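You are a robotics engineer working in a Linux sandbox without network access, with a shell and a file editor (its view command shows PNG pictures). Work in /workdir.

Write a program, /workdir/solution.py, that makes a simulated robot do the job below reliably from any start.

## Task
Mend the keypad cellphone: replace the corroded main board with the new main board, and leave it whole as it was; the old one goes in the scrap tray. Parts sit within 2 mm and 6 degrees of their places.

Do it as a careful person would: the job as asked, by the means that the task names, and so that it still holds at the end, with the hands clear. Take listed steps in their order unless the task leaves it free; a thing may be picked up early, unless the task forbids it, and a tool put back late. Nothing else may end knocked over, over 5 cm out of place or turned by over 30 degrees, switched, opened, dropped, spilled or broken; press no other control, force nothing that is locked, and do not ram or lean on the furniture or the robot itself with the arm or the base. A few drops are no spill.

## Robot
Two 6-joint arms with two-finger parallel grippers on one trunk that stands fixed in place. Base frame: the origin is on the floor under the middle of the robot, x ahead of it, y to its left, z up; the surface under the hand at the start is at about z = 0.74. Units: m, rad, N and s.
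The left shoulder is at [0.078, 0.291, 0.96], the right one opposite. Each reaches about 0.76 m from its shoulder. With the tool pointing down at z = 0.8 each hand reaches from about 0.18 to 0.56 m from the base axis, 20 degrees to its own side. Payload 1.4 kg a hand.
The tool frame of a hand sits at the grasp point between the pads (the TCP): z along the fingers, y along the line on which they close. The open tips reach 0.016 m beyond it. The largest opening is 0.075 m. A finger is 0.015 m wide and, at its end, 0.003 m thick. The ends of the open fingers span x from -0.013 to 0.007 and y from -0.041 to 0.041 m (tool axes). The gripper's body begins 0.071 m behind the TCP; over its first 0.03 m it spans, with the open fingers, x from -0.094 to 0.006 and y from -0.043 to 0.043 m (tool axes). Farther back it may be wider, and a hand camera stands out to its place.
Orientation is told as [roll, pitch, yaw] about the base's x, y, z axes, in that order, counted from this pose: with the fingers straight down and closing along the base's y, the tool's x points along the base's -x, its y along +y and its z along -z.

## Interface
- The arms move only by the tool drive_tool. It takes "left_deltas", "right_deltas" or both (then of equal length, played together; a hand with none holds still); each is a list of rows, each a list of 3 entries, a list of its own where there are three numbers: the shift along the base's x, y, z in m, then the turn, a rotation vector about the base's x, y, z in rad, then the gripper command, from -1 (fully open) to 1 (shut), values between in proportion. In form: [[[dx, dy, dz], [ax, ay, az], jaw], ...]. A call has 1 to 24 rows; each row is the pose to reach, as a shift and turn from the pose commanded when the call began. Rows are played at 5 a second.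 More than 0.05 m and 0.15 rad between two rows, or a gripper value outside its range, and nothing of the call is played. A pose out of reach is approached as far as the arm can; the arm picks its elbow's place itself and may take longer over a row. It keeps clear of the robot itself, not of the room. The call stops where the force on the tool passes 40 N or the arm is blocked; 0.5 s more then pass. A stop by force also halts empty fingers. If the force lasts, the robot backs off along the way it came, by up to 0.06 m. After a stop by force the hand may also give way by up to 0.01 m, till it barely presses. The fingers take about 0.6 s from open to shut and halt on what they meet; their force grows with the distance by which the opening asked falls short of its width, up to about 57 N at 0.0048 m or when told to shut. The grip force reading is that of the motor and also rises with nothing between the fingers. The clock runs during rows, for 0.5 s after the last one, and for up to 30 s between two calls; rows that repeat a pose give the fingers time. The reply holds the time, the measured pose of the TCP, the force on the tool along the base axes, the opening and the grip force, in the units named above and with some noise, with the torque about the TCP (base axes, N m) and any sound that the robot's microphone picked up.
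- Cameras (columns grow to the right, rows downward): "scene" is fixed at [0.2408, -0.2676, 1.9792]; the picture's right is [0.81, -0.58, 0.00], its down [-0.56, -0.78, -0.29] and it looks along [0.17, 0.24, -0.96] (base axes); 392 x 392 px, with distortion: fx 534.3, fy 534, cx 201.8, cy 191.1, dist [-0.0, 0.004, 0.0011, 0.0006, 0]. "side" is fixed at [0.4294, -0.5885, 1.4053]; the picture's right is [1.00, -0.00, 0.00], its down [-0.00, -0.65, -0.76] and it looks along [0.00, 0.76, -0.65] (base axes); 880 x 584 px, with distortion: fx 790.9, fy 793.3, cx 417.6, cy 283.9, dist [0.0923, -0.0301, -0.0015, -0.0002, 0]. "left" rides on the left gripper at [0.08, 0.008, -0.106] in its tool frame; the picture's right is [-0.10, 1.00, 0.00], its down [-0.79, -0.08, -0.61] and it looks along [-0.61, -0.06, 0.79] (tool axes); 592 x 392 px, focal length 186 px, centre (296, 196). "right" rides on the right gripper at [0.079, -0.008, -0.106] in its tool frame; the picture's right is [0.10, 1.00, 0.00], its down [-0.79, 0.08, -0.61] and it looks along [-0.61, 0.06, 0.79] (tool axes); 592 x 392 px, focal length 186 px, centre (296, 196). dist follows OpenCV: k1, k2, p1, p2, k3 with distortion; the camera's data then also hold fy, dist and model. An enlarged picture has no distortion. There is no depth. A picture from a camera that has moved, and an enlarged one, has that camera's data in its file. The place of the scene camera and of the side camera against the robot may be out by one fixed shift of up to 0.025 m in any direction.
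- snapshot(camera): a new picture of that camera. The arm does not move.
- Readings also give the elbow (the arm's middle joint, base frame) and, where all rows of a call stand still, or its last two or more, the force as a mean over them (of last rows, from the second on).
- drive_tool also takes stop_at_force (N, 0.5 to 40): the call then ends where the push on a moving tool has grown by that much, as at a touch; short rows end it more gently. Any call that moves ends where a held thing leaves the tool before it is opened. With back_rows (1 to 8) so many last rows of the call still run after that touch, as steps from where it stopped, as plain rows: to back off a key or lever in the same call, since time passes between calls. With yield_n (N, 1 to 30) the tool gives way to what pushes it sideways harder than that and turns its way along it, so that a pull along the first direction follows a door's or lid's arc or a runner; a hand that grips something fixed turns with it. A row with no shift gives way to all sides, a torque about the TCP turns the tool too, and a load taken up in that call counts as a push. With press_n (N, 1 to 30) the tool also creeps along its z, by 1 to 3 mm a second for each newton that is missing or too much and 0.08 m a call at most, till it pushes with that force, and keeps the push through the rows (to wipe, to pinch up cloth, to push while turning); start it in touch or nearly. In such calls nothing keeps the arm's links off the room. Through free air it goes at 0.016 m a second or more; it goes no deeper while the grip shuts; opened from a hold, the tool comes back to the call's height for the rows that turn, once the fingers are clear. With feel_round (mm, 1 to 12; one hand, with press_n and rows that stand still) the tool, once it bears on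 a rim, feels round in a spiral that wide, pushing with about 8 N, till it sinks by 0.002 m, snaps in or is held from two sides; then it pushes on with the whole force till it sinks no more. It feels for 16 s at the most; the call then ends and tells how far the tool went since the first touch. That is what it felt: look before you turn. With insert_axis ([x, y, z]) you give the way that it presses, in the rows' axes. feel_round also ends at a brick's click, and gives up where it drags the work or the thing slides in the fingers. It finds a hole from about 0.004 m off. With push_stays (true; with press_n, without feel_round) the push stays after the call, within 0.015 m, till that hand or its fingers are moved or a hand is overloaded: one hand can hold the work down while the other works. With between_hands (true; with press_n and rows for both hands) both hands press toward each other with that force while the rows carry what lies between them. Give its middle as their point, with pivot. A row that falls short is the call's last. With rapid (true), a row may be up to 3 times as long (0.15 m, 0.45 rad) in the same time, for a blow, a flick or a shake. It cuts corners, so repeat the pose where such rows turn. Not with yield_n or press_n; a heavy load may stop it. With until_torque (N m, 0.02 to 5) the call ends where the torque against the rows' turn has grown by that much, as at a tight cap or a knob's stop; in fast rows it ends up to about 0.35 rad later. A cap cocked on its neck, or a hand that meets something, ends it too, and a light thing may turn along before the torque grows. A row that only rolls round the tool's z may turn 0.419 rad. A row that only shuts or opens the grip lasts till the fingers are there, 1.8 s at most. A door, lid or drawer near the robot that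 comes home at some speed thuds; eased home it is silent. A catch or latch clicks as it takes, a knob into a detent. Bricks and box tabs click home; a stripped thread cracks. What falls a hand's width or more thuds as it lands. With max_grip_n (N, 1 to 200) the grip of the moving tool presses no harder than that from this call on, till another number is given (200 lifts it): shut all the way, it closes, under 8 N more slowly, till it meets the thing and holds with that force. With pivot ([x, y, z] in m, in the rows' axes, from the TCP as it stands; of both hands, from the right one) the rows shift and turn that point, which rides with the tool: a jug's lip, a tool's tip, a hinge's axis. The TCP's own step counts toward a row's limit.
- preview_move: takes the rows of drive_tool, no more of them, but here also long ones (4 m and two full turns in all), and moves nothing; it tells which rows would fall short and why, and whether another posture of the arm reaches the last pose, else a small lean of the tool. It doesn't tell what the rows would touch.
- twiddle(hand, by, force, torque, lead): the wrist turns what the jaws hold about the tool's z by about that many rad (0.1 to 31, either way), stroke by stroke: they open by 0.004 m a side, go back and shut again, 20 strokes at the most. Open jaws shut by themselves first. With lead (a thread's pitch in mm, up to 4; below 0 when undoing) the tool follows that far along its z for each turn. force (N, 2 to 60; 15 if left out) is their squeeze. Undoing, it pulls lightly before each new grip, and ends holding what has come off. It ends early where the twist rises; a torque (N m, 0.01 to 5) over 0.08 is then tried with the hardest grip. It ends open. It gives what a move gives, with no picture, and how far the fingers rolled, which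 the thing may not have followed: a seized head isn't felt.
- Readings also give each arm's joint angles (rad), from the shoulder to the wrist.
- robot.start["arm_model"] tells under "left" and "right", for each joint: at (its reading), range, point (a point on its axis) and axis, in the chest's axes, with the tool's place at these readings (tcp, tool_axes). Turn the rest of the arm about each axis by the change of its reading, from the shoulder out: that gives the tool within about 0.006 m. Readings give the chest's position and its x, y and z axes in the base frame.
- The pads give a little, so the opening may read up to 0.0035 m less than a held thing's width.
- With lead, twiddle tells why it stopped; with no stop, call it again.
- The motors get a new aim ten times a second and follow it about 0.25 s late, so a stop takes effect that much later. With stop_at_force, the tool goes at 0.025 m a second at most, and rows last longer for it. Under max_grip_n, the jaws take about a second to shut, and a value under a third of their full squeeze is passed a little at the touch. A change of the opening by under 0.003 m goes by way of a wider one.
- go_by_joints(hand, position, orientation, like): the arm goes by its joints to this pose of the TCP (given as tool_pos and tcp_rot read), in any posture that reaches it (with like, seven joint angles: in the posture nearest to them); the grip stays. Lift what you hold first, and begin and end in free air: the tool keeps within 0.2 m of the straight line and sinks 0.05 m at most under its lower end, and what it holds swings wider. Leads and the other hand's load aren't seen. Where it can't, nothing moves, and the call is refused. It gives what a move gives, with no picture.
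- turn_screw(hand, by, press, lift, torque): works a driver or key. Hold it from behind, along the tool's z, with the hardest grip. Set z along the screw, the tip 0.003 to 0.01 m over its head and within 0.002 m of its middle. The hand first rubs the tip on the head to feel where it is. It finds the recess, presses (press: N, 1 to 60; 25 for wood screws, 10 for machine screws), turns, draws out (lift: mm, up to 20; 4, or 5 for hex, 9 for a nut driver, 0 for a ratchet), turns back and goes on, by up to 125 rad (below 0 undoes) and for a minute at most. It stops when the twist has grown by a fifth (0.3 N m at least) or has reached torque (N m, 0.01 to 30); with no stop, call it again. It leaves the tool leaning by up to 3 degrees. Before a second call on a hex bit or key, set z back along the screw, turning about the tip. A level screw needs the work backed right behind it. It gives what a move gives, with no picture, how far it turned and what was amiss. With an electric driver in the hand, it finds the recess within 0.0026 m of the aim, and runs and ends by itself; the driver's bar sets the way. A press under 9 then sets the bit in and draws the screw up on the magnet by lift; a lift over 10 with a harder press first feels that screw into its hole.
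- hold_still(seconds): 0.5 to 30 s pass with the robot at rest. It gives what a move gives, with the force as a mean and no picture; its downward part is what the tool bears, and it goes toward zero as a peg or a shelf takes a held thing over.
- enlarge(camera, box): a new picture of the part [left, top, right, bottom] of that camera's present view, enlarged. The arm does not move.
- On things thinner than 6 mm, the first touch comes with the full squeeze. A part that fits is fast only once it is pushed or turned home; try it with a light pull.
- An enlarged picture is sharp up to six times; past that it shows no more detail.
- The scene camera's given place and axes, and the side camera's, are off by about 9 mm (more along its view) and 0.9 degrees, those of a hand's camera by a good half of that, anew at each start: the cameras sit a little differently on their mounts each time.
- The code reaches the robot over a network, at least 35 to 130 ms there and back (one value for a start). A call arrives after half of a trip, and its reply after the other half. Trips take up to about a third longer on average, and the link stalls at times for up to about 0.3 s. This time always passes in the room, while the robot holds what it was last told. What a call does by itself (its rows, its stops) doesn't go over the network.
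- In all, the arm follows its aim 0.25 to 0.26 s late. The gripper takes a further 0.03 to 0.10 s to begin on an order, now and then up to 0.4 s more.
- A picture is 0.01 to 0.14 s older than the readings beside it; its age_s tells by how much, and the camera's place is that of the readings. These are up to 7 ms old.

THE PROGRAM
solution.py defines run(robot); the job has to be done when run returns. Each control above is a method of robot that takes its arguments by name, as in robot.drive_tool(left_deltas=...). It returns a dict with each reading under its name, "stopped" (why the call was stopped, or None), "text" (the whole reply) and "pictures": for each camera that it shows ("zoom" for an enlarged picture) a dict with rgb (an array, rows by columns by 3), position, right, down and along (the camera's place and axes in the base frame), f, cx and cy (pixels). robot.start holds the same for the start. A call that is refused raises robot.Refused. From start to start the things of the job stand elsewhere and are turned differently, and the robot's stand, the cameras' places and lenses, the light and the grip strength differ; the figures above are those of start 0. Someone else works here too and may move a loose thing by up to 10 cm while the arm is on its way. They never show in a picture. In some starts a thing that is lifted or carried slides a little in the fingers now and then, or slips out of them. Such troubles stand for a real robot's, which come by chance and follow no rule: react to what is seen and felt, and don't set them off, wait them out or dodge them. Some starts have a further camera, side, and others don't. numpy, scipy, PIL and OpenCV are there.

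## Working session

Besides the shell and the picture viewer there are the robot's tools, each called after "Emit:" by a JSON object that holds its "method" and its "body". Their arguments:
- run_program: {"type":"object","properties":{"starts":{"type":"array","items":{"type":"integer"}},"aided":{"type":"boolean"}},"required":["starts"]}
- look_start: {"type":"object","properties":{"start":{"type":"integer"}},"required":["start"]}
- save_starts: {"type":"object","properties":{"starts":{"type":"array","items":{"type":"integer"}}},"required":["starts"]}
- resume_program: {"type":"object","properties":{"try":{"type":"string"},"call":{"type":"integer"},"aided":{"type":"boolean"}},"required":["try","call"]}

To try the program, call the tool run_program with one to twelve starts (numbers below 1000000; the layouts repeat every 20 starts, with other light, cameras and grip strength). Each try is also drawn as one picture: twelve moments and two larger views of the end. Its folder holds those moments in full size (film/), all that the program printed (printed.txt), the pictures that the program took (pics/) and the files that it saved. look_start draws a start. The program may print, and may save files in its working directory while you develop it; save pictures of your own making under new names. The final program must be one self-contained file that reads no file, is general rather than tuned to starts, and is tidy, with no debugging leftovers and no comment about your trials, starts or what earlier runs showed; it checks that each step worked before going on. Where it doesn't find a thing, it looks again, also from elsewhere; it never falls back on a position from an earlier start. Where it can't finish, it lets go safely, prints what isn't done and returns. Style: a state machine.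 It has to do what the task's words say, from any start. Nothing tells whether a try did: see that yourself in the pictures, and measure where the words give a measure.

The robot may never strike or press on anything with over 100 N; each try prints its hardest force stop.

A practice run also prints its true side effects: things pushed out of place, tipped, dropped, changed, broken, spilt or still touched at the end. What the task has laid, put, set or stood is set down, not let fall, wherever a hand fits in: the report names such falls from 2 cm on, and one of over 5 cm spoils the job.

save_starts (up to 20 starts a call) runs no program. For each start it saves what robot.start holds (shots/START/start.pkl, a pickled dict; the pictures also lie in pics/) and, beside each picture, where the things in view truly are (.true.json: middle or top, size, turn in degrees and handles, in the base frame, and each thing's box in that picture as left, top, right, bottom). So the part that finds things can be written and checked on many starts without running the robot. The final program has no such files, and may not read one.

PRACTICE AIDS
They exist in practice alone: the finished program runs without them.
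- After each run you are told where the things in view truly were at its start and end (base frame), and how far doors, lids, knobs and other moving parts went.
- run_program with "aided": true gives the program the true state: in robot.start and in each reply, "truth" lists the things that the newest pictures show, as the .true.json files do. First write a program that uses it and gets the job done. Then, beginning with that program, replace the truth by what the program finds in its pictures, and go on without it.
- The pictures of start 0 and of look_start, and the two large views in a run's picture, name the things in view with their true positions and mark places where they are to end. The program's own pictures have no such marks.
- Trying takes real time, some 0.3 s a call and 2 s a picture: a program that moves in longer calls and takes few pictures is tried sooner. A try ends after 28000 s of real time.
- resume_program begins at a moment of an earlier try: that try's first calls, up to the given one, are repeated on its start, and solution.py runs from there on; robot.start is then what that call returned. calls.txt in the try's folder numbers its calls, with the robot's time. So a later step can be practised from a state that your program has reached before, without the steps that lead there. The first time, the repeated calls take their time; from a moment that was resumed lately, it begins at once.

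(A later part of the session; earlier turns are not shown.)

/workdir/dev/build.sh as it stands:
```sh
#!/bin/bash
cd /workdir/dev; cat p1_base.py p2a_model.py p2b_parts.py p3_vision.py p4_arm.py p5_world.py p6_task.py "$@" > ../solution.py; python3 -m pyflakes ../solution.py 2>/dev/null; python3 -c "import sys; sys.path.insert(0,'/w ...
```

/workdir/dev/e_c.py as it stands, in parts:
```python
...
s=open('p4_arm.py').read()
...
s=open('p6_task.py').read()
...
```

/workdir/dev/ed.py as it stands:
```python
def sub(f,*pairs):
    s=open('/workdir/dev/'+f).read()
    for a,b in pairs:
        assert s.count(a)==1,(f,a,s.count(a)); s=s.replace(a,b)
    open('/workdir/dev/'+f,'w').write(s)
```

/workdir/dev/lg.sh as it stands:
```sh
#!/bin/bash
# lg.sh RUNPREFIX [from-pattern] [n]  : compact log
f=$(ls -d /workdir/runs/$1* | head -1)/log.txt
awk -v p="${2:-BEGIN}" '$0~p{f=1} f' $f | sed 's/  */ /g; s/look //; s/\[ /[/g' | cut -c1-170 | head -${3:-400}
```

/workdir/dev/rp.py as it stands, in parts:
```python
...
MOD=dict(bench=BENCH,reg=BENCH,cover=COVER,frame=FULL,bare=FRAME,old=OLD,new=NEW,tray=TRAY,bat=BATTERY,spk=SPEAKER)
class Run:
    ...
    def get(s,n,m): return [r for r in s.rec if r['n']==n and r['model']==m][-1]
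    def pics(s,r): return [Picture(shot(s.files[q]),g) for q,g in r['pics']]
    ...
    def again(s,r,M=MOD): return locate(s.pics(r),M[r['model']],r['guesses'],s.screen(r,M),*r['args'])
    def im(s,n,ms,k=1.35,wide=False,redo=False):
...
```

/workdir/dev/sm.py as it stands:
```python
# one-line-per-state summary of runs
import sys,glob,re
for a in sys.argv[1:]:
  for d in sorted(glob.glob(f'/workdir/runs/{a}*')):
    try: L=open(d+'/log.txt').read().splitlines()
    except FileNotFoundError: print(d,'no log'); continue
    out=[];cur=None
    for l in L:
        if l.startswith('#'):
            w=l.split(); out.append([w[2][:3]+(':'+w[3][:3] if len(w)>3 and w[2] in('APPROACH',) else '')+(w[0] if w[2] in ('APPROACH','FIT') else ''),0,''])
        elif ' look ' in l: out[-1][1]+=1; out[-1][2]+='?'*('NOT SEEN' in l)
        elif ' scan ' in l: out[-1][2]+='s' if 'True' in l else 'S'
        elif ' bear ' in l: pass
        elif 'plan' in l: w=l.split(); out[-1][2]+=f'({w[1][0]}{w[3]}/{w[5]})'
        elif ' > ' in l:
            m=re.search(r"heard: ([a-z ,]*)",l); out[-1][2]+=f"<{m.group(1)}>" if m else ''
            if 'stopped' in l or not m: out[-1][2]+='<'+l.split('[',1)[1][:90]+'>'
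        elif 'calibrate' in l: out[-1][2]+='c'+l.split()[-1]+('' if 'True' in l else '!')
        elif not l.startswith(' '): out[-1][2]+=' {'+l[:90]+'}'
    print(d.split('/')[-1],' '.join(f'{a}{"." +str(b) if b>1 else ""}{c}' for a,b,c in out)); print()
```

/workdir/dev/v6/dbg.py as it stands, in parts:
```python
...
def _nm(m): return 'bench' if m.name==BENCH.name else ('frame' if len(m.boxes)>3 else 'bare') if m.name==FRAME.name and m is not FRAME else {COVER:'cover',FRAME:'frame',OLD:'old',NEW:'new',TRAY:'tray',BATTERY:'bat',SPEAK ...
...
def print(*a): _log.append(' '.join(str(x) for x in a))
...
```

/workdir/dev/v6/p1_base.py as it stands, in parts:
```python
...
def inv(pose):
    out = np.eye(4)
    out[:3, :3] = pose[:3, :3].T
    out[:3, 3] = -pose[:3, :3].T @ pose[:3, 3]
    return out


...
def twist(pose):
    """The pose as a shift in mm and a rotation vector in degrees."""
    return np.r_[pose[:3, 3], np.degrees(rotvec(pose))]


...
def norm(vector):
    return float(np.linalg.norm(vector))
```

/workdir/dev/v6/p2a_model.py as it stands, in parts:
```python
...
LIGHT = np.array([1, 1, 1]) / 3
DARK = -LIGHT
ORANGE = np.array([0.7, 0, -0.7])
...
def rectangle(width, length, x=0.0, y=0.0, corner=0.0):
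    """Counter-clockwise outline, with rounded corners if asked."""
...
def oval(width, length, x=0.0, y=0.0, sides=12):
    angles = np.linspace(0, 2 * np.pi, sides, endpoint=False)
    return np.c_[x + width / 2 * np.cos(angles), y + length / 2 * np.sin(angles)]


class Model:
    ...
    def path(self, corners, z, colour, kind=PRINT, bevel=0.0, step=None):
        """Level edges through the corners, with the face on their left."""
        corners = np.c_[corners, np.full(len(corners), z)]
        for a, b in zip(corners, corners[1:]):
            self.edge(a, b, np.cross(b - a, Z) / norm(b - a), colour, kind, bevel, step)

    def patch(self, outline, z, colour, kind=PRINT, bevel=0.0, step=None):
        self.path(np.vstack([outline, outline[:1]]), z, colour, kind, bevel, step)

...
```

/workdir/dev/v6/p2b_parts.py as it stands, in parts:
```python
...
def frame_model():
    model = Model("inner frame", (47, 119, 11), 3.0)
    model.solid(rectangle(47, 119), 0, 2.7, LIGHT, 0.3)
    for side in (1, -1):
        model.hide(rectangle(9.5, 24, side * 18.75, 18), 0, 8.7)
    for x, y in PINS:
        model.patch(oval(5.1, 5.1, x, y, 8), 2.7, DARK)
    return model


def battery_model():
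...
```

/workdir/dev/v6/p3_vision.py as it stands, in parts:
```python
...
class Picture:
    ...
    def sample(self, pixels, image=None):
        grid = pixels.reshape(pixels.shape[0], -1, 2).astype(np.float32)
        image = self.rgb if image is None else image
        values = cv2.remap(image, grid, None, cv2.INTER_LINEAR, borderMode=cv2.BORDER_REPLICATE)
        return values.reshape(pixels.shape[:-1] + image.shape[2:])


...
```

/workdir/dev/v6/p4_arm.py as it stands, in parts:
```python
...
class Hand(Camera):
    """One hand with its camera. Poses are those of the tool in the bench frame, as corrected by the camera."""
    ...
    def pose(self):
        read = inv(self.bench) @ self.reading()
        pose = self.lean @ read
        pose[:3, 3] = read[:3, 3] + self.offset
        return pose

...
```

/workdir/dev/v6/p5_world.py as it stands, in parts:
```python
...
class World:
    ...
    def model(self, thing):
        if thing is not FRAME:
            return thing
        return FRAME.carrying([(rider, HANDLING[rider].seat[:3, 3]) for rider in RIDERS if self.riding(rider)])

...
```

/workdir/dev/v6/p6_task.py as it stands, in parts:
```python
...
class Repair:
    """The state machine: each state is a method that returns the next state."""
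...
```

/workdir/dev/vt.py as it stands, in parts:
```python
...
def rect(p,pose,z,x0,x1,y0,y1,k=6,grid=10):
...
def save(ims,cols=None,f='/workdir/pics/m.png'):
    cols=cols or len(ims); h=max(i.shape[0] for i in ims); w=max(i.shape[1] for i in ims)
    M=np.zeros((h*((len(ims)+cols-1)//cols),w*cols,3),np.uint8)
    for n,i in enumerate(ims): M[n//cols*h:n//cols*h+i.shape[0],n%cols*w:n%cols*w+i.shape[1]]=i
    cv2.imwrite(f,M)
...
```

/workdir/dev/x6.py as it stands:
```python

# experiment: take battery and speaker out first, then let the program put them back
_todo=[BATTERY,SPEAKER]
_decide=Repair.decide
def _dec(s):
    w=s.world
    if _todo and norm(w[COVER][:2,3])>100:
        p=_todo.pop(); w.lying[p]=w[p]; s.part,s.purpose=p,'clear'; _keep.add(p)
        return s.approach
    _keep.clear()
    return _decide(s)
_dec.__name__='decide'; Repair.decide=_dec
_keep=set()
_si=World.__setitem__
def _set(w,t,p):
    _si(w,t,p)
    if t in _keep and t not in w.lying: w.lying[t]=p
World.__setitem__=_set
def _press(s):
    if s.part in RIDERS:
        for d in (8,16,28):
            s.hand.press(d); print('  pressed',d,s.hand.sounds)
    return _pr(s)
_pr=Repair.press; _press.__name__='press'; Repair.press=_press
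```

```bash
cd /workdir/dev; ./lg.sh '029*60' '#376 t' 14; ./lg.sh '029*66' '#286 t' 16; python3 - <<'E'
from rp import *
R=Run('029*60'); print([(r['n'],r['model']) for r in R.rec if r['model'] in('bare',)][:60])
E
```

```text
#376 t=343 FIT frame fit
 #378 frame b0.91/205 p0.72/68 [-1.2 -0.4 12.4 -1.3 -1.3 0.1] tool [-0. 17.1 1.6] lag 1 Fz 0.5 
 #380 frame b0.86/185 p0.76/72 [-0.8 0.5 10.7 -0.7 -2.6 0.3] tool [0.1 17.1 2. ] lag -0 Fz 0.4 
 #382 frame b0.89/192 p0.76/73 [-0. 0.7 8.8 -0.4 -0.6 -0.1] tool [-0. 17.1 2.1] lag -0 Fz 0.7 
 #384 frame b0.87/187 p0.82/77 [0.7 -0.4 7.4 -0. -0.5 -0.1] tool [0. 17.1 2.2] lag -0 Fz -0.3 
#384 t=348 SETTLE frame fit
 bear [-0.1 0.1 -1.8] [0. 0. 0.]
 #386 frame b0.88/186 p0.80/76 [0.8 -0.3 7.1 0.1 -0.7 0. ] tool [0.1 17.1 2.2] lag -5 Fz 1.9 
 bear [-0.7 0.3 -2. ] [-10. 70. -3.]
 #388 frame b0.86/183 p0.75/70 [0.7 -0.3 7.1 0.3 -0.1 0. ] tool [0.1 17.1 2.1] lag -7 Fz 2.7 
 bear [-1.3 0.5 -2.2] [-39. 79. -7.]
 #390 frame b0.88/203 p0.86/80 [-1.5 0.2 4.3 1.7 0.4 0.1] tool [0.1 16.9 0.6] lag -5 Fz 2.2 
 bear [0.3 -0. -1.9] [0. 0. 0.]
 #392 frame b0.89/202 p0.88/82 [-0.9 0.5 2.9 2.7 0.6 0.4] tool [0.2 16.7 -0.1] lag -3 Fz 1.7 
#286 t=296 APPROACH frame fit
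 plan left yaw 90 pitch 15 room [0.8, 0.19] 12
 #291 frame b0.81/197 p0.83/85 [-109.3 0. 6.8 0. 0.1 -0.2] tool [-0.4 13.6 35.5] lag 2 Fz -0.1 
 #292 muster [] ['0.96/91', '1.00/47'] 
#292 t=304 REACH frame fit
 #296 frame b0.88/188 p0.85/86 [-109.3 0. 6.8 0.2 -0.1 -0.2] tool [1.1 15.4 19.5] lag 1 Fz 1.0 
 #299 frame b0.82/154 p0.74/76 [-109.3 0.1 6.9 0.2 0. -0.2] tool [0.5 16.3 8.4] lag 1 Fz 1.5 
 #302 frame b0.81/123 p0.72/73 [-109.4 0.2 7. 0.1 -0. -0.2] tool [-0.4 15.8 5.2] lag 0 Fz 1.1 
#302 t=311 GRIP frame fit
 #308 frame b0.80/128 p0.73/70 [-111. -0.3 7.3 0.2 0.6 0.3] tool [0.1 15.8 4.6] lag 3 Fz -0.3 
#308 t=315 CARRY frame fit
 #312 frame b0.81/198 p0.59/56 [-111.9 -0.7 39.4 -0.2 0.4 0.1] tool [0.1 15.8 4.6] lag 7 Fz -1.7 NOT SEEN
 #314 frame b0.78/193 p0.50/46 [-111.9 -0.6 39.4 -0.2 0.4 0.1] tool [0.1 15.8 4.6] lag 7 Fz -1.7 NOT SEEN
carry: the inner frame isn't seen in the fingers
#314 t=318 RECOVER frame fit
#328 t=332 SEEK frame fit
[(148, 'bare'), (154, 'bare'), (156, 'bare'), (159, 'bare'), (164, 'bare'), (167, 'bare'), (170, 'bare'), (296, 'bare'), (301, 'bare'), (304, 'bare'), (307, 'bare'), (313, 'bare'), (317, 'bare'), (320, 'bare'), (323, 'bare'), (325, 'bare'), (327, 'bare'), (329, 'bare'), (331, 'bare'), (333, 'bare'), (335, 'bare'), (337, 'bare'), (339, 'bare'), (341, 'bare'), (343, 'bare'), (345, 'bare'), (347, 'bare'), (349, 'bare'), (351, 'bare'), (353, 'bare'), (355, 'bare'), (357, 'bare'), (359, 'bare'), (361, 'bare'), (363, 'bare'), (365, 'bare'), (367, 'bare'), (369, 'bare'), (372, 'bare'), (375, 'bare'), (376, 'bare'), (378, 'bare'), (380, 'bare'), (382, 'bare'), (384, 'bare'), (386, 'bare'), (388, 'bare'), (390, 'bare'), (392, 'bare'), (394, 'bare'), (396, 'bare'), (398, 'bare'), (400, 'bare'), (402, 'bare'), (404, 'bare'), (406, 'bare'), (408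, 'bare'), (410, 'bare'), (412, 'bare'), (414, 'bare')]
```

```bash
cd /workdir/dev; python3 - <<'E'
from rp import *
R=Run('029*60'); Q=Run('029*66')
save([R.im(296,'bare',1.1),R.im(382,'bare',1.1),R.im(410,'bare',1.1),Q.im(312,'bare',1.1)],2)
E
./lg.sh '029*60' '#376 t' 45 | tail -8
```

```text
 bear [2.3 3.9 -3.2] [-250. -250. -249.]
 #416 frame b0.86/200 p0.72/77 [-0.7 -0.4 3.4 3.8 0.7 0.6] tool [0.6 16.9 -2. ] lag -6 Fz 4.4 
 bear [3.6 2.7 -3.2] [-250. -250. -250.]
 #418 frame b0.86/190 p0.71/76 [-0.4 -0.4 3.2 4.1 0.4 0.2] tool [0.1 16.9 -1.8] lag -3 Fz 3.8 
 bear [2.3 3.9 -3.2] [-250. -250. -250.]
 #420 frame b0.81/176 p0.72/77 [-0.5 -0.5 3.3 4.1 0.6 0.3] tool [0.3 16.9 -1.8] lag -5 Fz 4.0 
 bear [2.8 3.5 -3.2] [-250. -250. -250.]
 #422 frame b0.79/172 p0.74/79 [-0.6 -0.5 3.4 4. 0.7 0.5] tool [0.5 16.9 -1.9] lag -4 Fz 4.0 
```

View /workdir/pics/m.png

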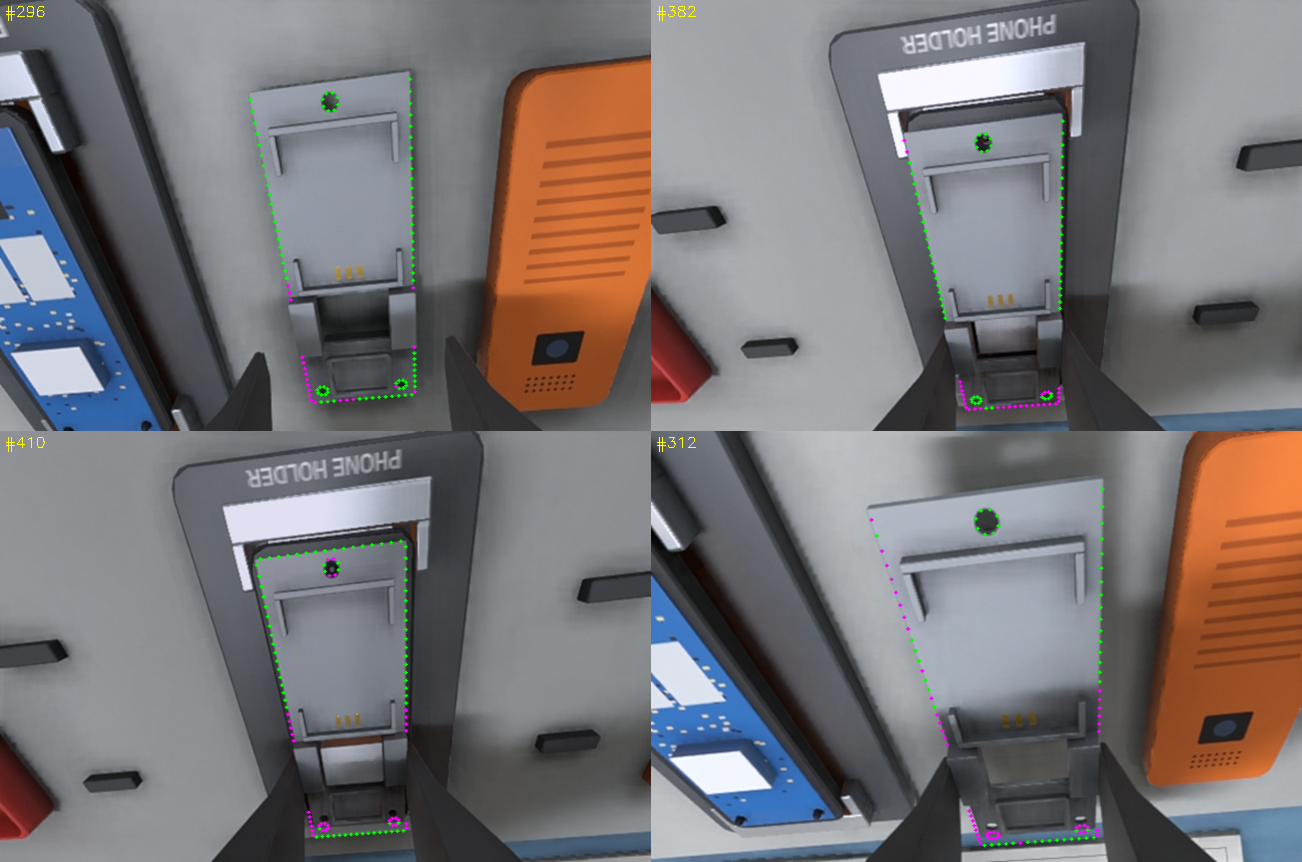

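```bash
cd /workdir/dev; python3 - <<'E'
from rp import *
R=Run('029*60'); Q=Run('029*64')
ims=[]
for run,n,z in ((R,148,2.7),(R,148,6.7),(R,296,2.7),(R,296,8.7)):
    r=run.get(n,'bare'); p=run.pics(r)[0]
    print(inv(r['pose'])[:3,3])
    ims.append(rect(p,r['pose'],z,-27,27,-62,62,7))
save(ims,4)
E
```

```text
[ -4.   -66.79 155.27]
[ -4.   -66.79 155.27]
[ -6.54 -68.58 158.12]
[ -6.54 -68.58 158.12]
```

View /workdir/pics/m.png

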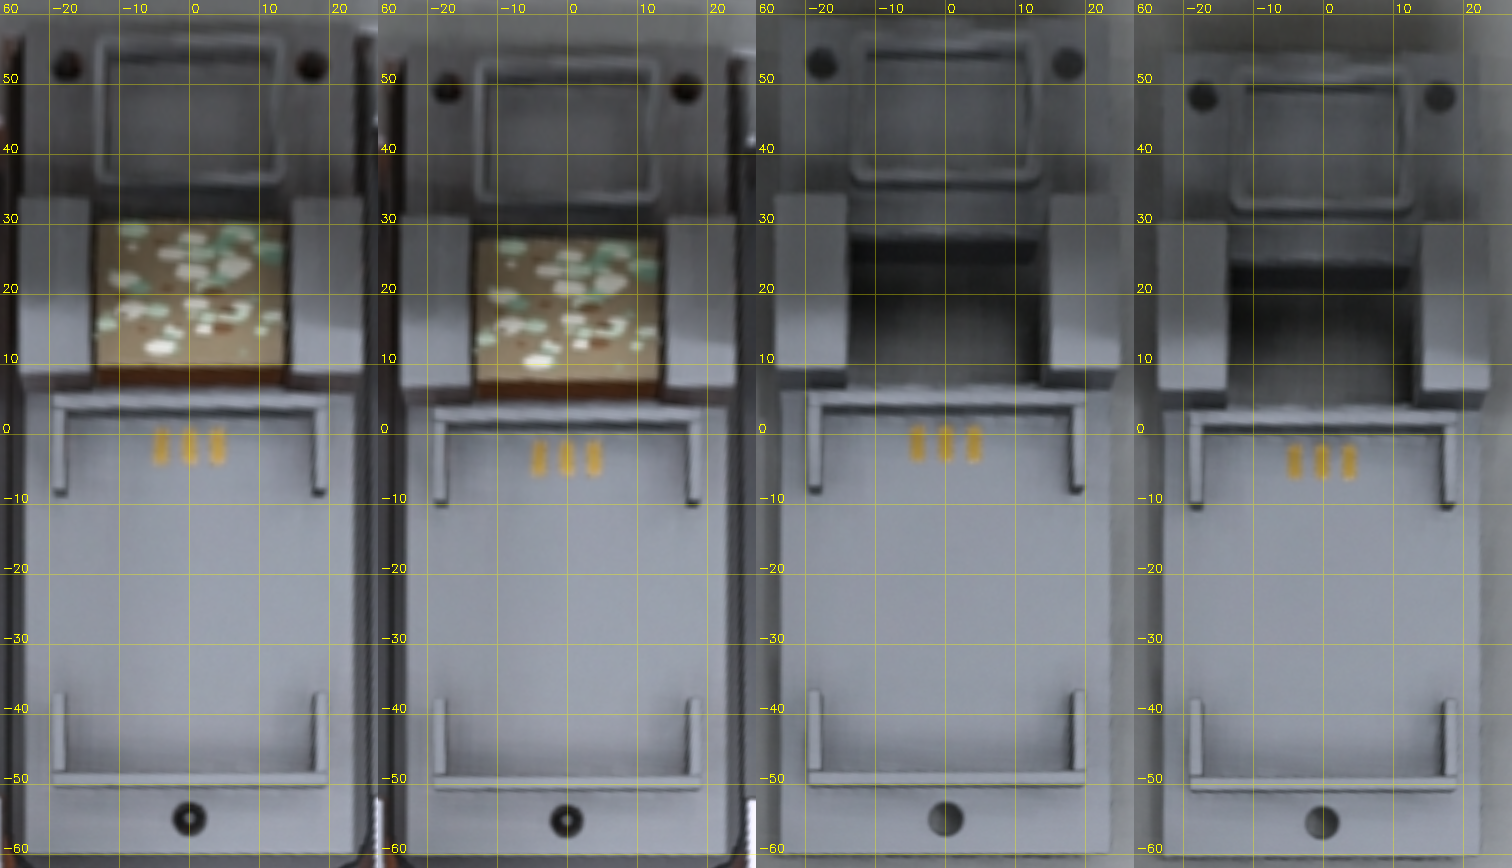

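```bash
cd /workdir/dev; cat > w3.py <<'E'
from rp import *
import copy
def mk(blocks):
    m=frame_model()
    for x in (-4.05,0,4.05): m.patch(rectangle(2.2,4.8,x,-1.4),2.7,ORANGE,step=1.2)
    if blocks:
        m.path(np.array([[14.1,30],[14.1,6.6],[23.3,6.6]]),8.7,LIGHT,step=2)
        m.path(np.array([[-23.3,6.6],[-14.1,6.6],[-14.1,30]]),8.7,LIGHT,step=2)
    return m
for run,ns in (('029*60',(148,296,307,323,331,341,378,382,386,390,392,396,410,446,450)),('029*66',(291,308,312,314))):
  R=Run(run); regs={r['n']:r for r in R.rec if r['model']=='reg'}
  for n in ns:
    try: r=R.get(n,'bare')
    except IndexError: continue
    b=inv(regs[n]['pose']); out=f"{n} {r['support']:.2f}/{r['count']} {twist(b@r['pose']).round(1)}"
    for bl in (0,1):
        f=R.again(r,dict(MOD,bare=mk(bl))); out+=f" | {f.support:.2f}/{f.count} {twist(b@f.pose).round(1)[[1,2,3]]}"
    print(' '.join(out.split()))
E
python3 w3.py
```

```text
148 0.78/81 [-0.1 0.4 25.1 0.2 -0.2 0. ] | 0.85/119 [ 0.2 25. 0.2] | 0.86/150 [ 0.2 24.6 -0.1]
296 0.85/89 [-110.3 1.4 6.4 0.6 -0.3 0.4] | 0.88/124 [1.5 6.4 0.5] | 0.88/154 [1.4 6.3 0.6]
307 0.83/85 [-110.5 1.5 6.6 0.3 -0.1 0.4] | 0.87/121 [1.5 6.6 0.3] | 0.86/148 [1.4 6.6 0.4]
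323 0.74/81 [ 0.9 -1.6 38.9 -2.9 0.5 0.4] | 0.80/103 [-0.5 38.3 -3.5] | 0.74/117 [-0.5 38.2 -3.5]
331 0.86/80 [-0.2 1.3 30.2 0.6 -0.1 0.3] | 0.81/103 [ 1.3 30.2 0.6] | 0.72/125 [ 0.8 30.4 0.8]
341 0.79/85 [ 0. 0.7 28.9 2.1 0.3 0.2] | 0.70/101 [ 0.7 29.1 2. ] | 0.61/106 [ 0.7 26.9 2.8]
378 0.72/68 [-0.9 0.2 37. -1.3 -1.3 0.1] | 0.81/105 [ 0.1 36.7 -1.4] | 0.73/118 [ 0.1 36.6 -1.4]
382 0.76/73 [ 0.4 1.4 33.4 -0.4 -0.6 -0.1] | 0.83/108 [ 1.3 33.3 -0.3] | 0.77/126 [ 1.3 33.2 -0.3]
386 0.80/76 [ 1.1 0.4 31.7 0.1 -0.7 0. ] | 0.86/112 [ 0.3 31.6 0.2] | 0.83/133 [ 0.3 31.5 0.2]
390 0.86/80 [-1.1 0.9 28.9 1.7 0.4 0.1] | 0.81/105 [-0.1 29.1 2.3] | 0.71/113 [-0.1 29. 2.4]
392 0.88/82 [-0.5 1.2 27.5 2.7 0.6 0.4] | 0.80/115 [ 0.6 27.6 3. ] | 0.69/120 [ 0.6 27. 3.6]
396 0.81/86 [-0.3 0.3 27.3 3.7 0.5 0.4] | 0.76/109 [ 0.3 27.3 3.7] | 0.67/116 [ 0.3 26.2 4.8]
410 0.76/81 [ 0. 0.2 27.7 3.9 0.2 0. ] | 0.72/104 [ 0.2 27.6 4. ] | 0.63/109 [ 0.2 25.7 6.2]
446 0.84/91 [-0.2 -0.5 31.9 1.2 0.6 0.1] | 0.78/113 [-0.5 31.7 1.4] | 0.73/127 [-0.5 31.6 1.5]
450 0.81/87 [-0.1 0.1 28.3 3.9 0.4 -0.1] | 0.70/100 [ 0.1 27.7 4.5] | 0.64/111 [ 0. 27.1 5.2]
291 0.83/85 [-109.3 0. 6.8 0. 0.1 -0.2] | 0.87/120 [ 0. 6.8 -0. ] | 0.81/141 [ 0. 6.8 -0.1]
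308 0.73/70 [-111. -0.3 7.3 0.2 0.6 0.3] | 0.81/107 [-0.3 7.3 0.2] | 0.70/115 [-0.3 7.3 0.2]
312 0.59/56 [-112.1 -0.3 40.9 2.1 0.8 0.3] | 0.63/84 [-0.7 39.4 -0.3] | 0.58/94 [-0.7 39.4 -0.3]
314 0.50/46 [-112.2 -0.6 40.1 0.5 0.7 0.5] | 0.61/81 [-0.7 39.5 -0.2] | 0.53/86 [-0.7 39.5 -0.2]
```

```bash
cd /workdir/dev; python3 - <<'E'
from ed import sub
sub('p2b_parts.py',
('''        model.patch(oval(5.1, 5.1, x, y, 8), 2.7, DARK)
''','''        model.patch(oval(5.1, 5.1, x, y, 8), 2.7, DARK)
    for contact in (-4, 0, 4):
        model.patch(rectangle(2.2, 4.8, contact, -1.4), 2.7, ORANGE, step=1.2)
'''))
E
grep -h -A3 "left the tool" ../runs/02[4-7]*/log.txt | cut -c1-330 | head -20; grep -n "left the tool" -B2 ../runs/027*48/calls.txt | cut -c1-300 | head; sed -n 60,72p ../runs/027*48/calls.txt | cut -c1-200
cat > inj.py <<'E'

# experiment: the jaws open for a moment while a part is carried
import random as _r
_plan={}
_carry=Repair.carry
def _car(s):
    if not _plan:
        g=_r.Random(str(s.robot.start['left_tool_pos'])+str(_SEED)); _plan['g']=g
        _plan['cases']=g.sample(_CASES,_N)
    key=(_nm(s.part)[:3],s.purpose); g=_plan['g']
    if key in _plan['cases']:
        _plan['cases'].remove(key); _plan['left']=g.uniform(12,{'cov':200,'fra':125,'old':270,'new':160}[key[0]]); print(f"  inject {key} after {_plan['left']:.0f} mm")
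    try: return _carry(s)
    finally: _plan.pop('left',None)
_car.__name__='carry'; Repair.carry=_car
_pl=Hand.play
def _play2(h,ch,**k):
    if 'left' not in _plan or k: return _pl(h,ch,**k)
    d=np.linalg.norm(ch[:,:3],axis=1)
    if d[-1]<_plan['left']: _plan['left']-=d[-1]; return _pl(h,ch)
    i=int(np.argmax(d>=_plan.pop('left'))); wide=float(1-(h.opening+10)/37.5)
    rows=[[(c[:3]/1000).tolist(),c[3:].tolist(),h.jaw if j<i else wide] for j,c in enumerate(ch[:i+2])]
    h.robot.drive_tool(**{h.name+'_deltas':rows}); _pl(h,np.zeros((1,6))); print('SLIP',h.pose[:3,3]); return False
Hand.play=_play2
_CASES=[('cov','clear'),('fra','clear'),('old','scrap'),('new','fit'),('fra','fit'),('cov','fit')]
_SEED=1; _N=2
E
./build.sh dbg.py inj.py
```

```text
  #68 > left ['stopped in row 7 (left hand): the held thing left the tool; the commanded pose is now the measured one'] F [-5.3, 2.2, 0.6]
carry: the inner frame slipped out of the fingers
#68 t=77 RECOVER frame clear
#70 t=79 SEEK frame clear
60 64.9 s drive_tool
61 65.9 s drive_tool
62 66.0 s enlarge
63 68.2 s drive_tool
64 69.6 s drive_tool
65 69.7 s enlarge
66 72.5 s drive_tool
67 72.6 s enlarge
68 76.8 s drive_tool
69 78.0 s drive_tool
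70 78.7 s drive_tool
71 78.8 s enlarge
72 78.9 s snapshot
```

Emit:
{"method": "run_program", "body": {"starts": [60,62,64,66,71,55,58,53], "aided": true}}

```text
start 60: the program ran to its end; ended at 374 s after 368 calls; force stops 0; side effects: none; picture: runs/030_start60/film.png
truly, at the start (base frame, m): new main board middle [0.528, -0.016, 0.76], turned -45.0 degrees; front shell middle [0.432, 0.08, 0.771], turned -45.0 degrees; orange back cover middle [0.432, 0.08, 0.78], turned -45.0 degrees; scrap top [0.571, -0.101, 0.752], turned 133.0 degrees; phone holder middle [0.432, 0.08, 0.758], turned -45.0 degrees; repair board middle [0.418, 0.066, 0.748], turned -45.0 degrees; repair leaflet middle [0.599, 0.252, 0.873], turned -45.0 degrees; scrap tray middle [0.571, -0.101, 0.76], turned 133.0 degrees
truly, at the end (base frame, m): new main board middle [0.432, 0.08, 0.776], turned -45.0 degrees; keypad phone battery middle [0.416, 0.064, 0.779], turned -44.0 degrees; loudspeaker middle [0.464, 0.112, 0.78], turned -45.0 degrees; front shell middle [0.432, 0.08, 0.771], turned -45.0 degrees; inner frame middle [0.432, 0.08, 0.778], turned -45.0 degrees; orange back cover middle [0.432, 0.08, 0.78], turned -45.0 degrees; corroded main board middle [0.564, -0.106, 0.756], turned -47.0 degrees; scrap top [0.571, -0.101, 0.752], turned 133.0 degrees; phone holder middle [0.432, 0.08, 0.758], turned -45.0 degrees; repair board middle [0.418, 0.066, 0.748], turned -45.0 degrees; repair leaflet middle [0.599, 0.252, 0.873], turned -45.0 degrees
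SLIP [ 0.1 15.1 61.6]
carry: the inner frame slipped out of the fingers
SLIP [135.8  11.   50.6]
carry: the new main board slipped out of the fingers
The phone has its new main board and is closed; the corroded board is in the scrap tray.

start 62: the program ran to its end; ended at 1099 s after 943 calls; force stops 0; side effects: none; picture: runs/030_start62/film.png
truly, at the start (base frame, m): new main board middle [0.598, 0.055, 0.76], turned -45.0 degrees; front shell middle [0.503, 0.151, 0.771], turned -45.0 degrees; orange back cover middle [0.503, 0.151, 0.78], turned -45.0 degrees; scrap top [0.683, -0.03, 0.752], turned -45.0 degrees; phone holder middle [0.503, 0.151, 0.758], turned -45.0 degrees; repair board middle [0.489, 0.136, 0.748], turned -45.0 degrees; repair leaflet middle [0.674, 0.319, 0.873], turned -48.0 degrees
truly, at the end (base frame, m): new main board middle [0.598, 0.055, 0.76], turned -45.0 degrees; keypad phone battery middle [0.487, 0.133, 0.781], turned -45.0 degrees; loudspeaker middle [0.535, 0.181, 0.781], turned -45.0 degrees; front shell middle [0.503, 0.149, 0.771], turned -45.0 degrees; inner frame middle [0.503, 0.149, 0.779], turned -45.0 degrees; orange back cover middle [0.471, 0.181, 0.772], turned -45.0 degrees; corroded main board middle [0.502, 0.149, 0.776], turned -45.0 degrees; scrap top [0.683, -0.03, 0.752], turned -45.0 degrees; phone holder middle [0.503, 0.149, 0.758], turned -45.0 degrees; repair board middle [0.489, 0.136, 0.748], turned -45.0 degrees
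SLIP [-51.1   1.6  68.1]
carry: the back cover slipped out of the fingers
Not in place: corroded main board, new main board, inner frame, battery, loudspeaker, back cover

start 64: the program ran to its end; ended at 421 s after 373 calls; force stops 0; side effects: none; picture: runs/030_start64/film.png
truly, at the start (base frame, m): new main board middle [0.457, 0.055, 0.76], turned -45.0 degrees; front shell middle [0.361, 0.151, 0.771], turned -45.0 degrees; orange back cover middle [0.361, 0.151, 0.78], turned -45.0 degrees; scrap top [0.542, -0.029, 0.752], turned -45.0 degrees; phone holder middle [0.361, 0.151, 0.758], turned -45.0 degrees; repair board middle [0.347, 0.137, 0.748], turned -45.0 degrees; repair leaflet middle [0.539, 0.315, 0.873], turned -48.0 degrees; scrap tray middle [0.542, -0.029, 0.76], turned -45.0 degrees
truly, at the end (base frame, m): new main board middle [0.361, 0.151, 0.776], turned -45.0 degrees; keypad phone battery middle [0.345, 0.134, 0.779], turned -45.0 degrees; loudspeaker middle [0.393, 0.183, 0.78], turned -45.0 degrees; front shell middle [0.361, 0.151, 0.771], turned -45.0 degrees; inner frame middle [0.361, 0.151, 0.778], turned -45.0 degrees; orange back cover middle [0.361, 0.151, 0.78], turned -45.0 degrees; corroded main board middle [0.537, -0.036, 0.756], turned -45.0 degrees; scrap top [0.542, -0.029, 0.752], turned -45.0 degrees; phone holder middle [0.361, 0.151, 0.758], turned -45.0 degrees; repair board middle [0.347, 0.137, 0.748], turned -45.0 degrees; repair leaflet middle [0.539, 0.315, 0.873], turned -48.0 degrees
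SLIP [-152.1    2.8   69.9]
carry: the back cover slipped out of the fingers
SLIP [-84.9   0.1  68.1]
carry: the back cover slipped out of the fingers
The phone has its new main board and is closed; the corroded board is in the scrap tray.

start 66: the program ran to its end; ended at 344 s after 302 calls; force stops 0; side effects: none; picture: runs/030_start66/film.png
truly, at the start (base frame, m): new main board middle [0.598, -0.016, 0.76], turned -45.0 degrees; front shell middle [0.503, 0.08, 0.771], turned -45.0 degrees; orange back cover middle [0.503, 0.08, 0.78], turned -45.0 degrees; scrap top [0.683, -0.1, 0.752], turned -45.0 degrees; phone holder middle [0.503, 0.08, 0.758], turned -45.0 degrees; repair board middle [0.489, 0.066, 0.748], turned -45.0 degrees; repair leaflet middle [0.657, 0.255, 0.873], turned -47.0 degrees; scrap tray middle [0.683, -0.1, 0.76], turned -45.0 degrees
truly, at the end (base frame, m): new main board middle [0.503, 0.08, 0.776], turned -45.0 degrees; keypad phone battery middle [0.486, 0.064, 0.779], turned -45.0 degrees; loudspeaker middle [0.535, 0.112, 0.78], turned -45.0 degrees; front shell middle [0.503, 0.08, 0.771], turned -45.0 degrees; inner frame middle [0.503, 0.08, 0.778], turned -45.0 degrees; orange back cover middle [0.503, 0.08, 0.78], turned -45.0 degrees; corroded main board middle [0.677, -0.103, 0.756], turned -45.0 degrees; scrap top [0.683, -0.1, 0.752], turned -45.0 degrees; phone holder middle [0.503, 0.08, 0.758], turned -45.0 degrees; repair board middle [0.489, 0.066, 0.748], turned -45.0 degrees
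SLIP [-137.2   -0.3   70.3]
carry: the back cover slipped out of the fingers
SLIP [134.7   0.3  33.3]
The phone has its new main board and is closed; the corroded board is in the scrap tray.

start 71: the program ran to its end; ended at 776 s after 619 calls; force stops 1, the hardest at 44 N; side effects: none; picture: runs/030_start71/film.png
truly, at the start (base frame, m): new main board middle [0.563, 0.091, 0.76], turned -45.0 degrees; front shell middle [0.467, 0.186, 0.771], turned -45.0 degrees; orange back cover middle [0.467, 0.186, 0.78], turned -45.0 degrees; scrap top [0.637, 0.028, 0.752], turned -53.0 degrees; phone holder middle [0.467, 0.186, 0.758], turned -45.0 degrees; repair board middle [0.453, 0.172, 0.748], turned -45.0 degrees; repair leaflet middle [0.628, 0.364, 0.873], turned -48.0 degrees; scrap tray middle [0.637, 0.028, 0.76], turned -53.0 degrees
truly, at the end (base frame, m): new main board middle [0.46, 0.193, 0.776], turned -46.0 degrees; keypad phone battery middle [0.443, 0.177, 0.779], turned -46.0 degrees; loudspeaker middle [0.492, 0.224, 0.78], turned -46.0 degrees; front shell middle [0.46, 0.193, 0.771], turned -47.0 degrees; inner frame middle [0.46, 0.193, 0.778], turned -46.0 degrees; orange back cover middle [0.46, 0.193, 0.78], turned -46.0 degrees; corroded main board middle [0.625, 0.022, 0.756], turned -53.0 degrees; scrap top [0.637, 0.028, 0.752], turned -53.0 degrees; phone holder middle [0.46, 0.193, 0.758], turned -47.0 degrees; repair board middle [0.453, 0.172, 0.748], turned -45.0 degrees; repair leaflet middle [0.628, 0.364, 0.873], turned -48.0 degrees
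n't get over the new main board
approach: the left hand doesn't get over the new main board
approach: the left hand doesn't get over the new main board
approach: the left hand doesn't get over the new main board
approach: the left hand doesn't get over the new main board
approach: the left hand doesn't get over the new main board
The phone has its new main board and is closed; the corroded board is in the scrap tray.

start 55: the program ran to its end; ended at 1313 s after 1140 calls; force stops 0; side effects: none; picture: runs/030_start55/film.png
truly, at the start (base frame, m): new main board middle [0.563, -0.051, 0.76], turned -45.0 degrees; front shell middle [0.467, 0.045, 0.771], turned -45.0 degrees; orange back cover middle [0.467, 0.045, 0.78], turned -45.0 degrees; scrap top [0.648, -0.136, 0.752], turned -45.0 degrees; repair board middle [0.453, 0.031, 0.748], turned -45.0 degrees; phone holder middle [0.467, 0.045, 0.758], turned -45.0 degrees; folded teal t-shirt middle [-0.077, 0.603, 0.769], turned -44.0 degrees; folded teal t-shirt middle [-0.073, 0.594, 0.749], turned -46.0 degrees
truly, at the end (base frame, m): new main board middle [0.467, 0.044, 0.776], turned -45.0 degrees; keypad phone battery middle [0.451, 0.028, 0.779], turned -45.0 degrees; front shell middle [0.467, 0.044, 0.771], turned -45.0 degrees; inner frame middle [0.467, 0.044, 0.778], turned -45.0 degrees; orange back cover middle [0.467, 0.044, 0.78], turned -45.0 degrees; corroded main board middle [0.639, -0.142, 0.756], turned -44.0 degrees; scrap top [0.642, -0.137, 0.752], turned -43.0 degrees; repair leaflet middle [0.622, 0.22, 0.873], turned -47.0 degrees; phone holder middle [0.467, 0.044, 0.758], turned -45.0 degrees; repair board middle [0.453, 0.03, 0.748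], turned -45.0 degrees
SLIP [-87.    4.7  68.6]
carry: the back cover slipped out of the fingers
SLIP [184.8   7.9  64.7]
carry: the corroded main board slipped out of the fingers
reach: the corroded main board has moved under the fingers
The phone has its new main board and is closed; the corroded board is in the scrap tray.

start 58: the program ran to its end; ended at 1035 s after 775 calls; force stops 0; side effects: none; picture: runs/030_start58/film.png
truly, at the start (base frame, m): new main board middle [0.492, 0.02, 0.76], turned -45.0 degrees; front shell middle [0.397, 0.115, 0.771], turned -45.0 degrees; orange back cover middle [0.397, 0.115, 0.78], turned -45.0 degrees; scrap top [0.577, -0.065, 0.752], turned -45.0 degrees; phone holder middle [0.397, 0.115, 0.758], turned -45.0 degrees; repair board middle [0.383, 0.101, 0.748], turned -45.0 degrees; repair leaflet middle [0.554, 0.296, 0.873], turned -43.0 degrees; scrap tray middle [0.577, -0.065, 0.76], turned -45.0 degrees
truly, at the end (base frame, m): new main board middle [0.397, 0.115, 0.776], turned -45.0 degrees; keypad phone battery middle [0.19, 0.277, 0.756], turned -45.0 degrees; loudspeaker middle [0.238, 0.325, 0.756], turned -45.0 degrees; front shell middle [0.397, 0.115, 0.771], turned -45.0 degrees; inner frame middle [0.207, 0.293, 0.754], turned -45.0 degrees; orange back cover middle [0.208, 0.293, 0.756], turned 135.0 degrees; corroded main board middle [0.574, -0.068, 0.756], turned -45.0 degrees; scrap top [0.577, -0.065, 0.752], turned -45.0 degrees; phone holder middle [0.397, 0.115, 0.758], turned -45.0 degrees; repair leaflet middle [0.554, 0.296, 0.873], turned -43.0 degrees; repair board middle [0.383, 0.101, 0.748], turned -45.0 degrees
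 the back cover isn't found
approach: the back cover isn't found
approach: the back cover isn't found
approach: the back cover isn't found
approach: the back cover isn't found
approach: the back cover isn't found
approach: the back cover isn't found
approach: the back cover isn't found
approach: the back cover isn't found
approach: the back cover isn't found
Not in place: inner frame, battery, loudspeaker, back cover

start 53: the program ran to its end; ended at 552 s after 471 calls; force stops 0; side effects: none; picture: runs/030_start53/film.png
truly, at the start (base frame, m): new main board middle [0.563, 0.02, 0.76], turned -45.0 degrees; front shell middle [0.467, 0.115, 0.771], turned -45.0 degrees; orange back cover middle [0.467, 0.115, 0.78], turned -45.0 degrees; scrap top [0.648, -0.065, 0.752], turned -45.0 degrees; phone holder middle [0.467, 0.115, 0.758], turned -45.0 degrees; repair board middle [0.453, 0.101, 0.748], turned -45.0 degrees; repair leaflet middle [0.635, 0.288, 0.873], turned -43.0 degrees; scrap tray middle [0.648, -0.065, 0.76], turned -45.0 degrees
truly, at the end (base frame, m): new main board middle [0.467, 0.115, 0.776], turned -45.0 degrees; keypad phone battery middle [0.451, 0.099, 0.779], turned -45.0 degrees; loudspeaker middle [0.498, 0.147, 0.78], turned -45.0 degrees; front shell middle [0.467, 0.115, 0.771], turned -45.0 degrees; inner frame middle [0.467, 0.115, 0.778], turned -45.0 degrees; orange back cover middle [0.467, 0.115, 0.78], turned -45.0 degrees; corroded main board middle [0.642, -0.067, 0.756], turned -45.0 degrees; scrap top [0.648, -0.065, 0.752], turned -45.0 degrees; phone holder middle [0.467, 0.115, 0.758], turned -45.0 degrees; repair board middle [0.453, 0.101, 0.748], turned -45.0 degrees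; repair leaflet middle [0.635, 0.288, 0.873], turned -43.0 degrees
SLIP [32.5  8.2 56.6]
carry: the corroded main board slipped out of the fingers
SLIP [-154.7    5.    67.6]
carry: the back cover slipped out of the fingers
The phone has its new main board and is closed; the corroded board is in the scrap tray.
```

```bash
cd /workdir/dev; python3 sm.py '030*62' '030*71' '030*55' '030*58' | sed 's/{The phone.*//; s/(l90\/0)//g; s/ GRI//g; s/ SET REL//g' | grep . | cut -c1-1700
```

```text
030_start62 BEGss APP:cov#10c0.95/107 REA.3 CAR<pop> {SLIP [-51.1   1.6  68.1]} {carry: the back cover slipped out of the fingers} REC SEE?s APP:fra#38(l90/3) DRA SEE?s APP:fra#60(l90/3) DRA SEE?s APP:fra#84(l90/3) DRA<pop> SEE?s APP:fra#106(l90/3) DRA SEE?s APP:fra#128(l90/3) DRA SEE?s APP:fra#152(l90/3) DRA SEE?s APP:fra#174(l90/3) DRA SEE?s APP:fra#198(l90/3) DRA SEE?s APP:fra#220(l90/3) DRA SEE?s APP:fra#243(l90/3) DRA SEE?s APP:fra#267(l90/3) DRA SEE?s APP:fra#290(l90/3) DRA SEE?s APP:fra#313(l90/3) DRA SEE?s APP:fra#337(l90/3) DRA SEE?s APP:fra#359(l90/3) DRA SEE?s APP:fra#382(l90/3) DRA SEE?s APP:fra#406(l90/3) DRA SEE?s APP:fra#428(l90/3) DRA SEE?s APP:fra#451(l90/3) DRA SEE?s APP:fra#475(l90/3) DRA SEE?s APP:fra#499(l90/3) DRA SEE?s APP:fra#521(l90/3) DRA SEE?s APP:fra#546(l90/3) DRA SEE?s APP:fra#571(l90/3) DRA SEE?s APP:fra#594(l90/3) DRA SEE?s APP:fra#617(l90/3) DRA SEE?s APP:fra#639(l90/3) DRA SEE?s APP:fra#663(l90/3) DRA SEE?s APP:fra#688(l90/3) DRA SEE?s APP:fra#711(l90/3) DRA SEE?s APP:fra#734(l90/3) DRA SEE?s APP:fra#757(l90/3) DRA SEE?s APP:fra#779(l90/3) DRA SEE?s APP:fra#802(l90/3) DRA SEE?s APP:fra#826(l90/3) DRA SEE?s APP:fra#849(l90/3) DRA SEE?s APP:fra#870(l90/3) DRA SEE?s APP:fra#892(l90/3) DRA SEE?s APP:fra#917(l90/3) DRA SEE?s GIV {Not in place: corroded main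 board, new main board, inner frame, battery, loudspeaker, back}
030_start71 BEGss APP:cov#10c0.90/102 REA.3 CAR.2<pop> APP:fra#46 REA.3 CAR<pop> {SLIP [-29.8  15.   64.2]} {carry: the inner frame slipped out of the fingers} REC SEE?s APP:fra#77 REA.3<snap> CAR.2<pop> APP:old#114(r90/51)c0.86/98 REA.4 CAR.2s INSss APP:new#174(l90/42) REA.3 CAR {SLIP [69.5  7.2 60.5]} {carry: the new main board slipped out of the fingers} REC SEE?s APP:new#206(l90/12)<'left hand out of reach, approached as far as the arm can: row 1 (row 1: joint 4 at its en><'left hand out of reach, approached as far as the arm can: row 1 (row 1: joint 4 at its en> {approach: the left hand doesn't get over the new main board} REC<'stops so far: 1', 'stopped in row 1 (left hand): the arm was blocked (hand on something o><'stops so far: 1'] F [8.9, -2.7, -1.9]><'stops so far: 1'] F [-3.4, 1.8, -0.9]><'stops so far: 1'] F [-5.5, 1.9, 0.9]><'stops so far: 1'] F [2.4, -0.2, -0.6]> APP:new#218(l0/12)<'stops so far: 1'] F [-11.4, 3.4, -0.3]><'stops so far: 1'] F [-1.1, 1.1, 3.5]><'stops so far: 1'] F [-2.1, 1.5, 9.0]><'stops so far: 1'] F [-0.1, -0.1, 23.7]><'left hand out of reach, approached as far as the arm can: row 2 (row 2: joint 4 at its en><"left hand out of reach, approached as far as the arm can: row 2 (row 2: the arm can't tak> {approach: the left hand doesn't get over the new main board} REC<'stops so far: 2'] F [-7.7, 3.9, 0.6]><'stops so far: 2'] F [5.4, -2.6, -1.2]><'stops so far: 2'] F [-5.8, 2.4, -1.5]> APP:new#227(l90/12)<'stops so far: 2'] F [6.4, -2.4, 5.5]><'stops so far: 2'] F [4.4, 1.9, 11.2]><'left hand out of reach, approached as far as the arm can: row 2 (row 2: joint 4 at its en><'stops so far: 2'] F [3.4, 1.9, 30.1]><'left hand out of reach, approac
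030_start55 BEGss APP:cov#10c0.92/105 REA.3 CAR<pop> {SLIP [-87.    4.7  68.6]} {carry: the back cover slipped out of the fingers} REC SEE?s APP:fra#43 DRA<pop> SEE?s APP:fra#65 DRA<snap> SEE?s APP:fra#89 DRA SEE?s APP:fra#113 DRA SEE?s APP:fra#136 DRA SEE?s APP:fra#161 DRA SEE?s APP:fra#182 DRA<pop> SEE?s APP:fra#205 DRA<snap> SEE?s APP:fra#229 DRA SEE?s APP:fra#251 DRA<pop> SEE?s APP:fra#273 DRA<snap> SEE?s APP:fra#297 DRA<pop> SEE?s APP:fra#320 DRA<snap> SEE?s APP:fra#342 DRA SEE?s APP:fra#366 DRA SEE?s APP:fra#390 DRA SEE?s APP:fra#414 DRA SEE?s APP:fra#437 DRA<pop> SEE?s APP:fra#458 DRA<snap> SEE?s APP:fra#480 DRA SEE?s APP:fra#504 DRA<pop> SEE?s APP:fra#526 DRA SEE?s APP:fra#550 REA.4 CAR.2 APP:old#587(r90/42)c0.94/107 REA.4 CAR {SLIP [184.8   7.9  64.7]} {carry: the corroded main board slipped out of the fingers} REC SEE?s APP:new#628(r90/33) DRA SEE APP:new#648(r90/30) DRA SEE APP:new#668(r90/30) DRA SEE APP:new#688(r90/30) DRA SEE?s APP:new#713(r90/30) DRA SEE?s APP:new#734(r90/30) DRA SEE?s APP:new#758(r90/30) DRA SEE?s APP:old#783(r90/45)?s APP:new#792(r90/36) REA.3 CAR.3 APP:old#836(r90/45)<'right hand out of reach, approached as far as the arm can: row 1 (row 1: the arm would me><'right hand out of reach, approached as far as the arm can: row 1 (row 1: the arm would me><'right hand out of reach, approached as far as the arm can: row 1 (row 1: the arm would me><'right hand out of reach, approached as far as the arm can: row 1 (row 1: the arm would me> REA.3 {reach: the corroded main board has moved under the fingers} REC APP:old#864(r90/45)?Ss APP:old#877(r90/36) DRA SEE?s APP:old#900(r90/45) REA.6 CAR.2s INSss APP:new#970 REA.3 CAR.3 FIT#994.4 SET.2 PRE REL A
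030_start58 BEGss APP:cov#10c0.86/97 REA.3 CAR<pop> {SLIP [-67.3   2.5  70.3]} {carry: the back cover slipped out of the fingers} REC SEE?SSSs APP:fra#49 REA.3 CAR.2<pop> APP:old#83(r90/30)c0.86/98 REA.3 CAR.2s INSss APP:cov#132?SSs APP:new#147(l90/9) REA.3 CAR.3 FIT#176.6 SET PRE REL APP:new#196 APP:fra#199 REA.3? {reach: the inner frame is lost from sight} REC APP:fra#220 APP:fra#224 SEE?s APP:fra#232 DRA SEE APP:fra#256 DRA SEE APP:fra#280 DRA SEE APP:fra#304 DRA SEE APP:spk#328?s APP:cov#335?s APP:cov#342s DRA SEE?SSSSSSSSs APP:cov#390(l90/3)?s APP:cov#396(l90/9)s REA.4???? CAR.4???? SET<"left hand out of reach, approached as far as the arm can: row 1 (row 1: the arm would mee><"left hand out of reach, approached as far as the arm can: row 1 (row 1: the arm would mee><"left hand out of reach, approached as far as the arm can: row 1 (row 1: the arm would mee><"left hand out of reach, approached as far as the arm can: row 1 (row 1: the arm would mee><"left hand out of reach, approached as far as the arm can: row 1 (row 1: the arm would mee><"left hand out of reach, approached as far as the arm can: row 1 (row 1: the arm would mee><"left hand out of reach, approached as far as the arm can: row 1 (row 1: the arm would mee> REL APP:fra#451?SSSs APP:cov#468(l90/15)?SSSSSSSSS {approach: the back cover isn't found} REC APP:cov#489(l90/15)?SSSSSSSSS {approach: the back cover isn't found} REC APP:cov#509(l90/15)?SSSSSSSSS {approach: the back cover isn't found} REC APP:cov#529(l90/15)?SSSSSSSSS {approach: the back cover isn't found} REC APP:cov#549(l90/15)?SSSSSSSSS {approach: the back cover isn't found} REC APP:cov#569(l90/15)?SSSSSSSSS {approach: the back cover isn't found} RE
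```

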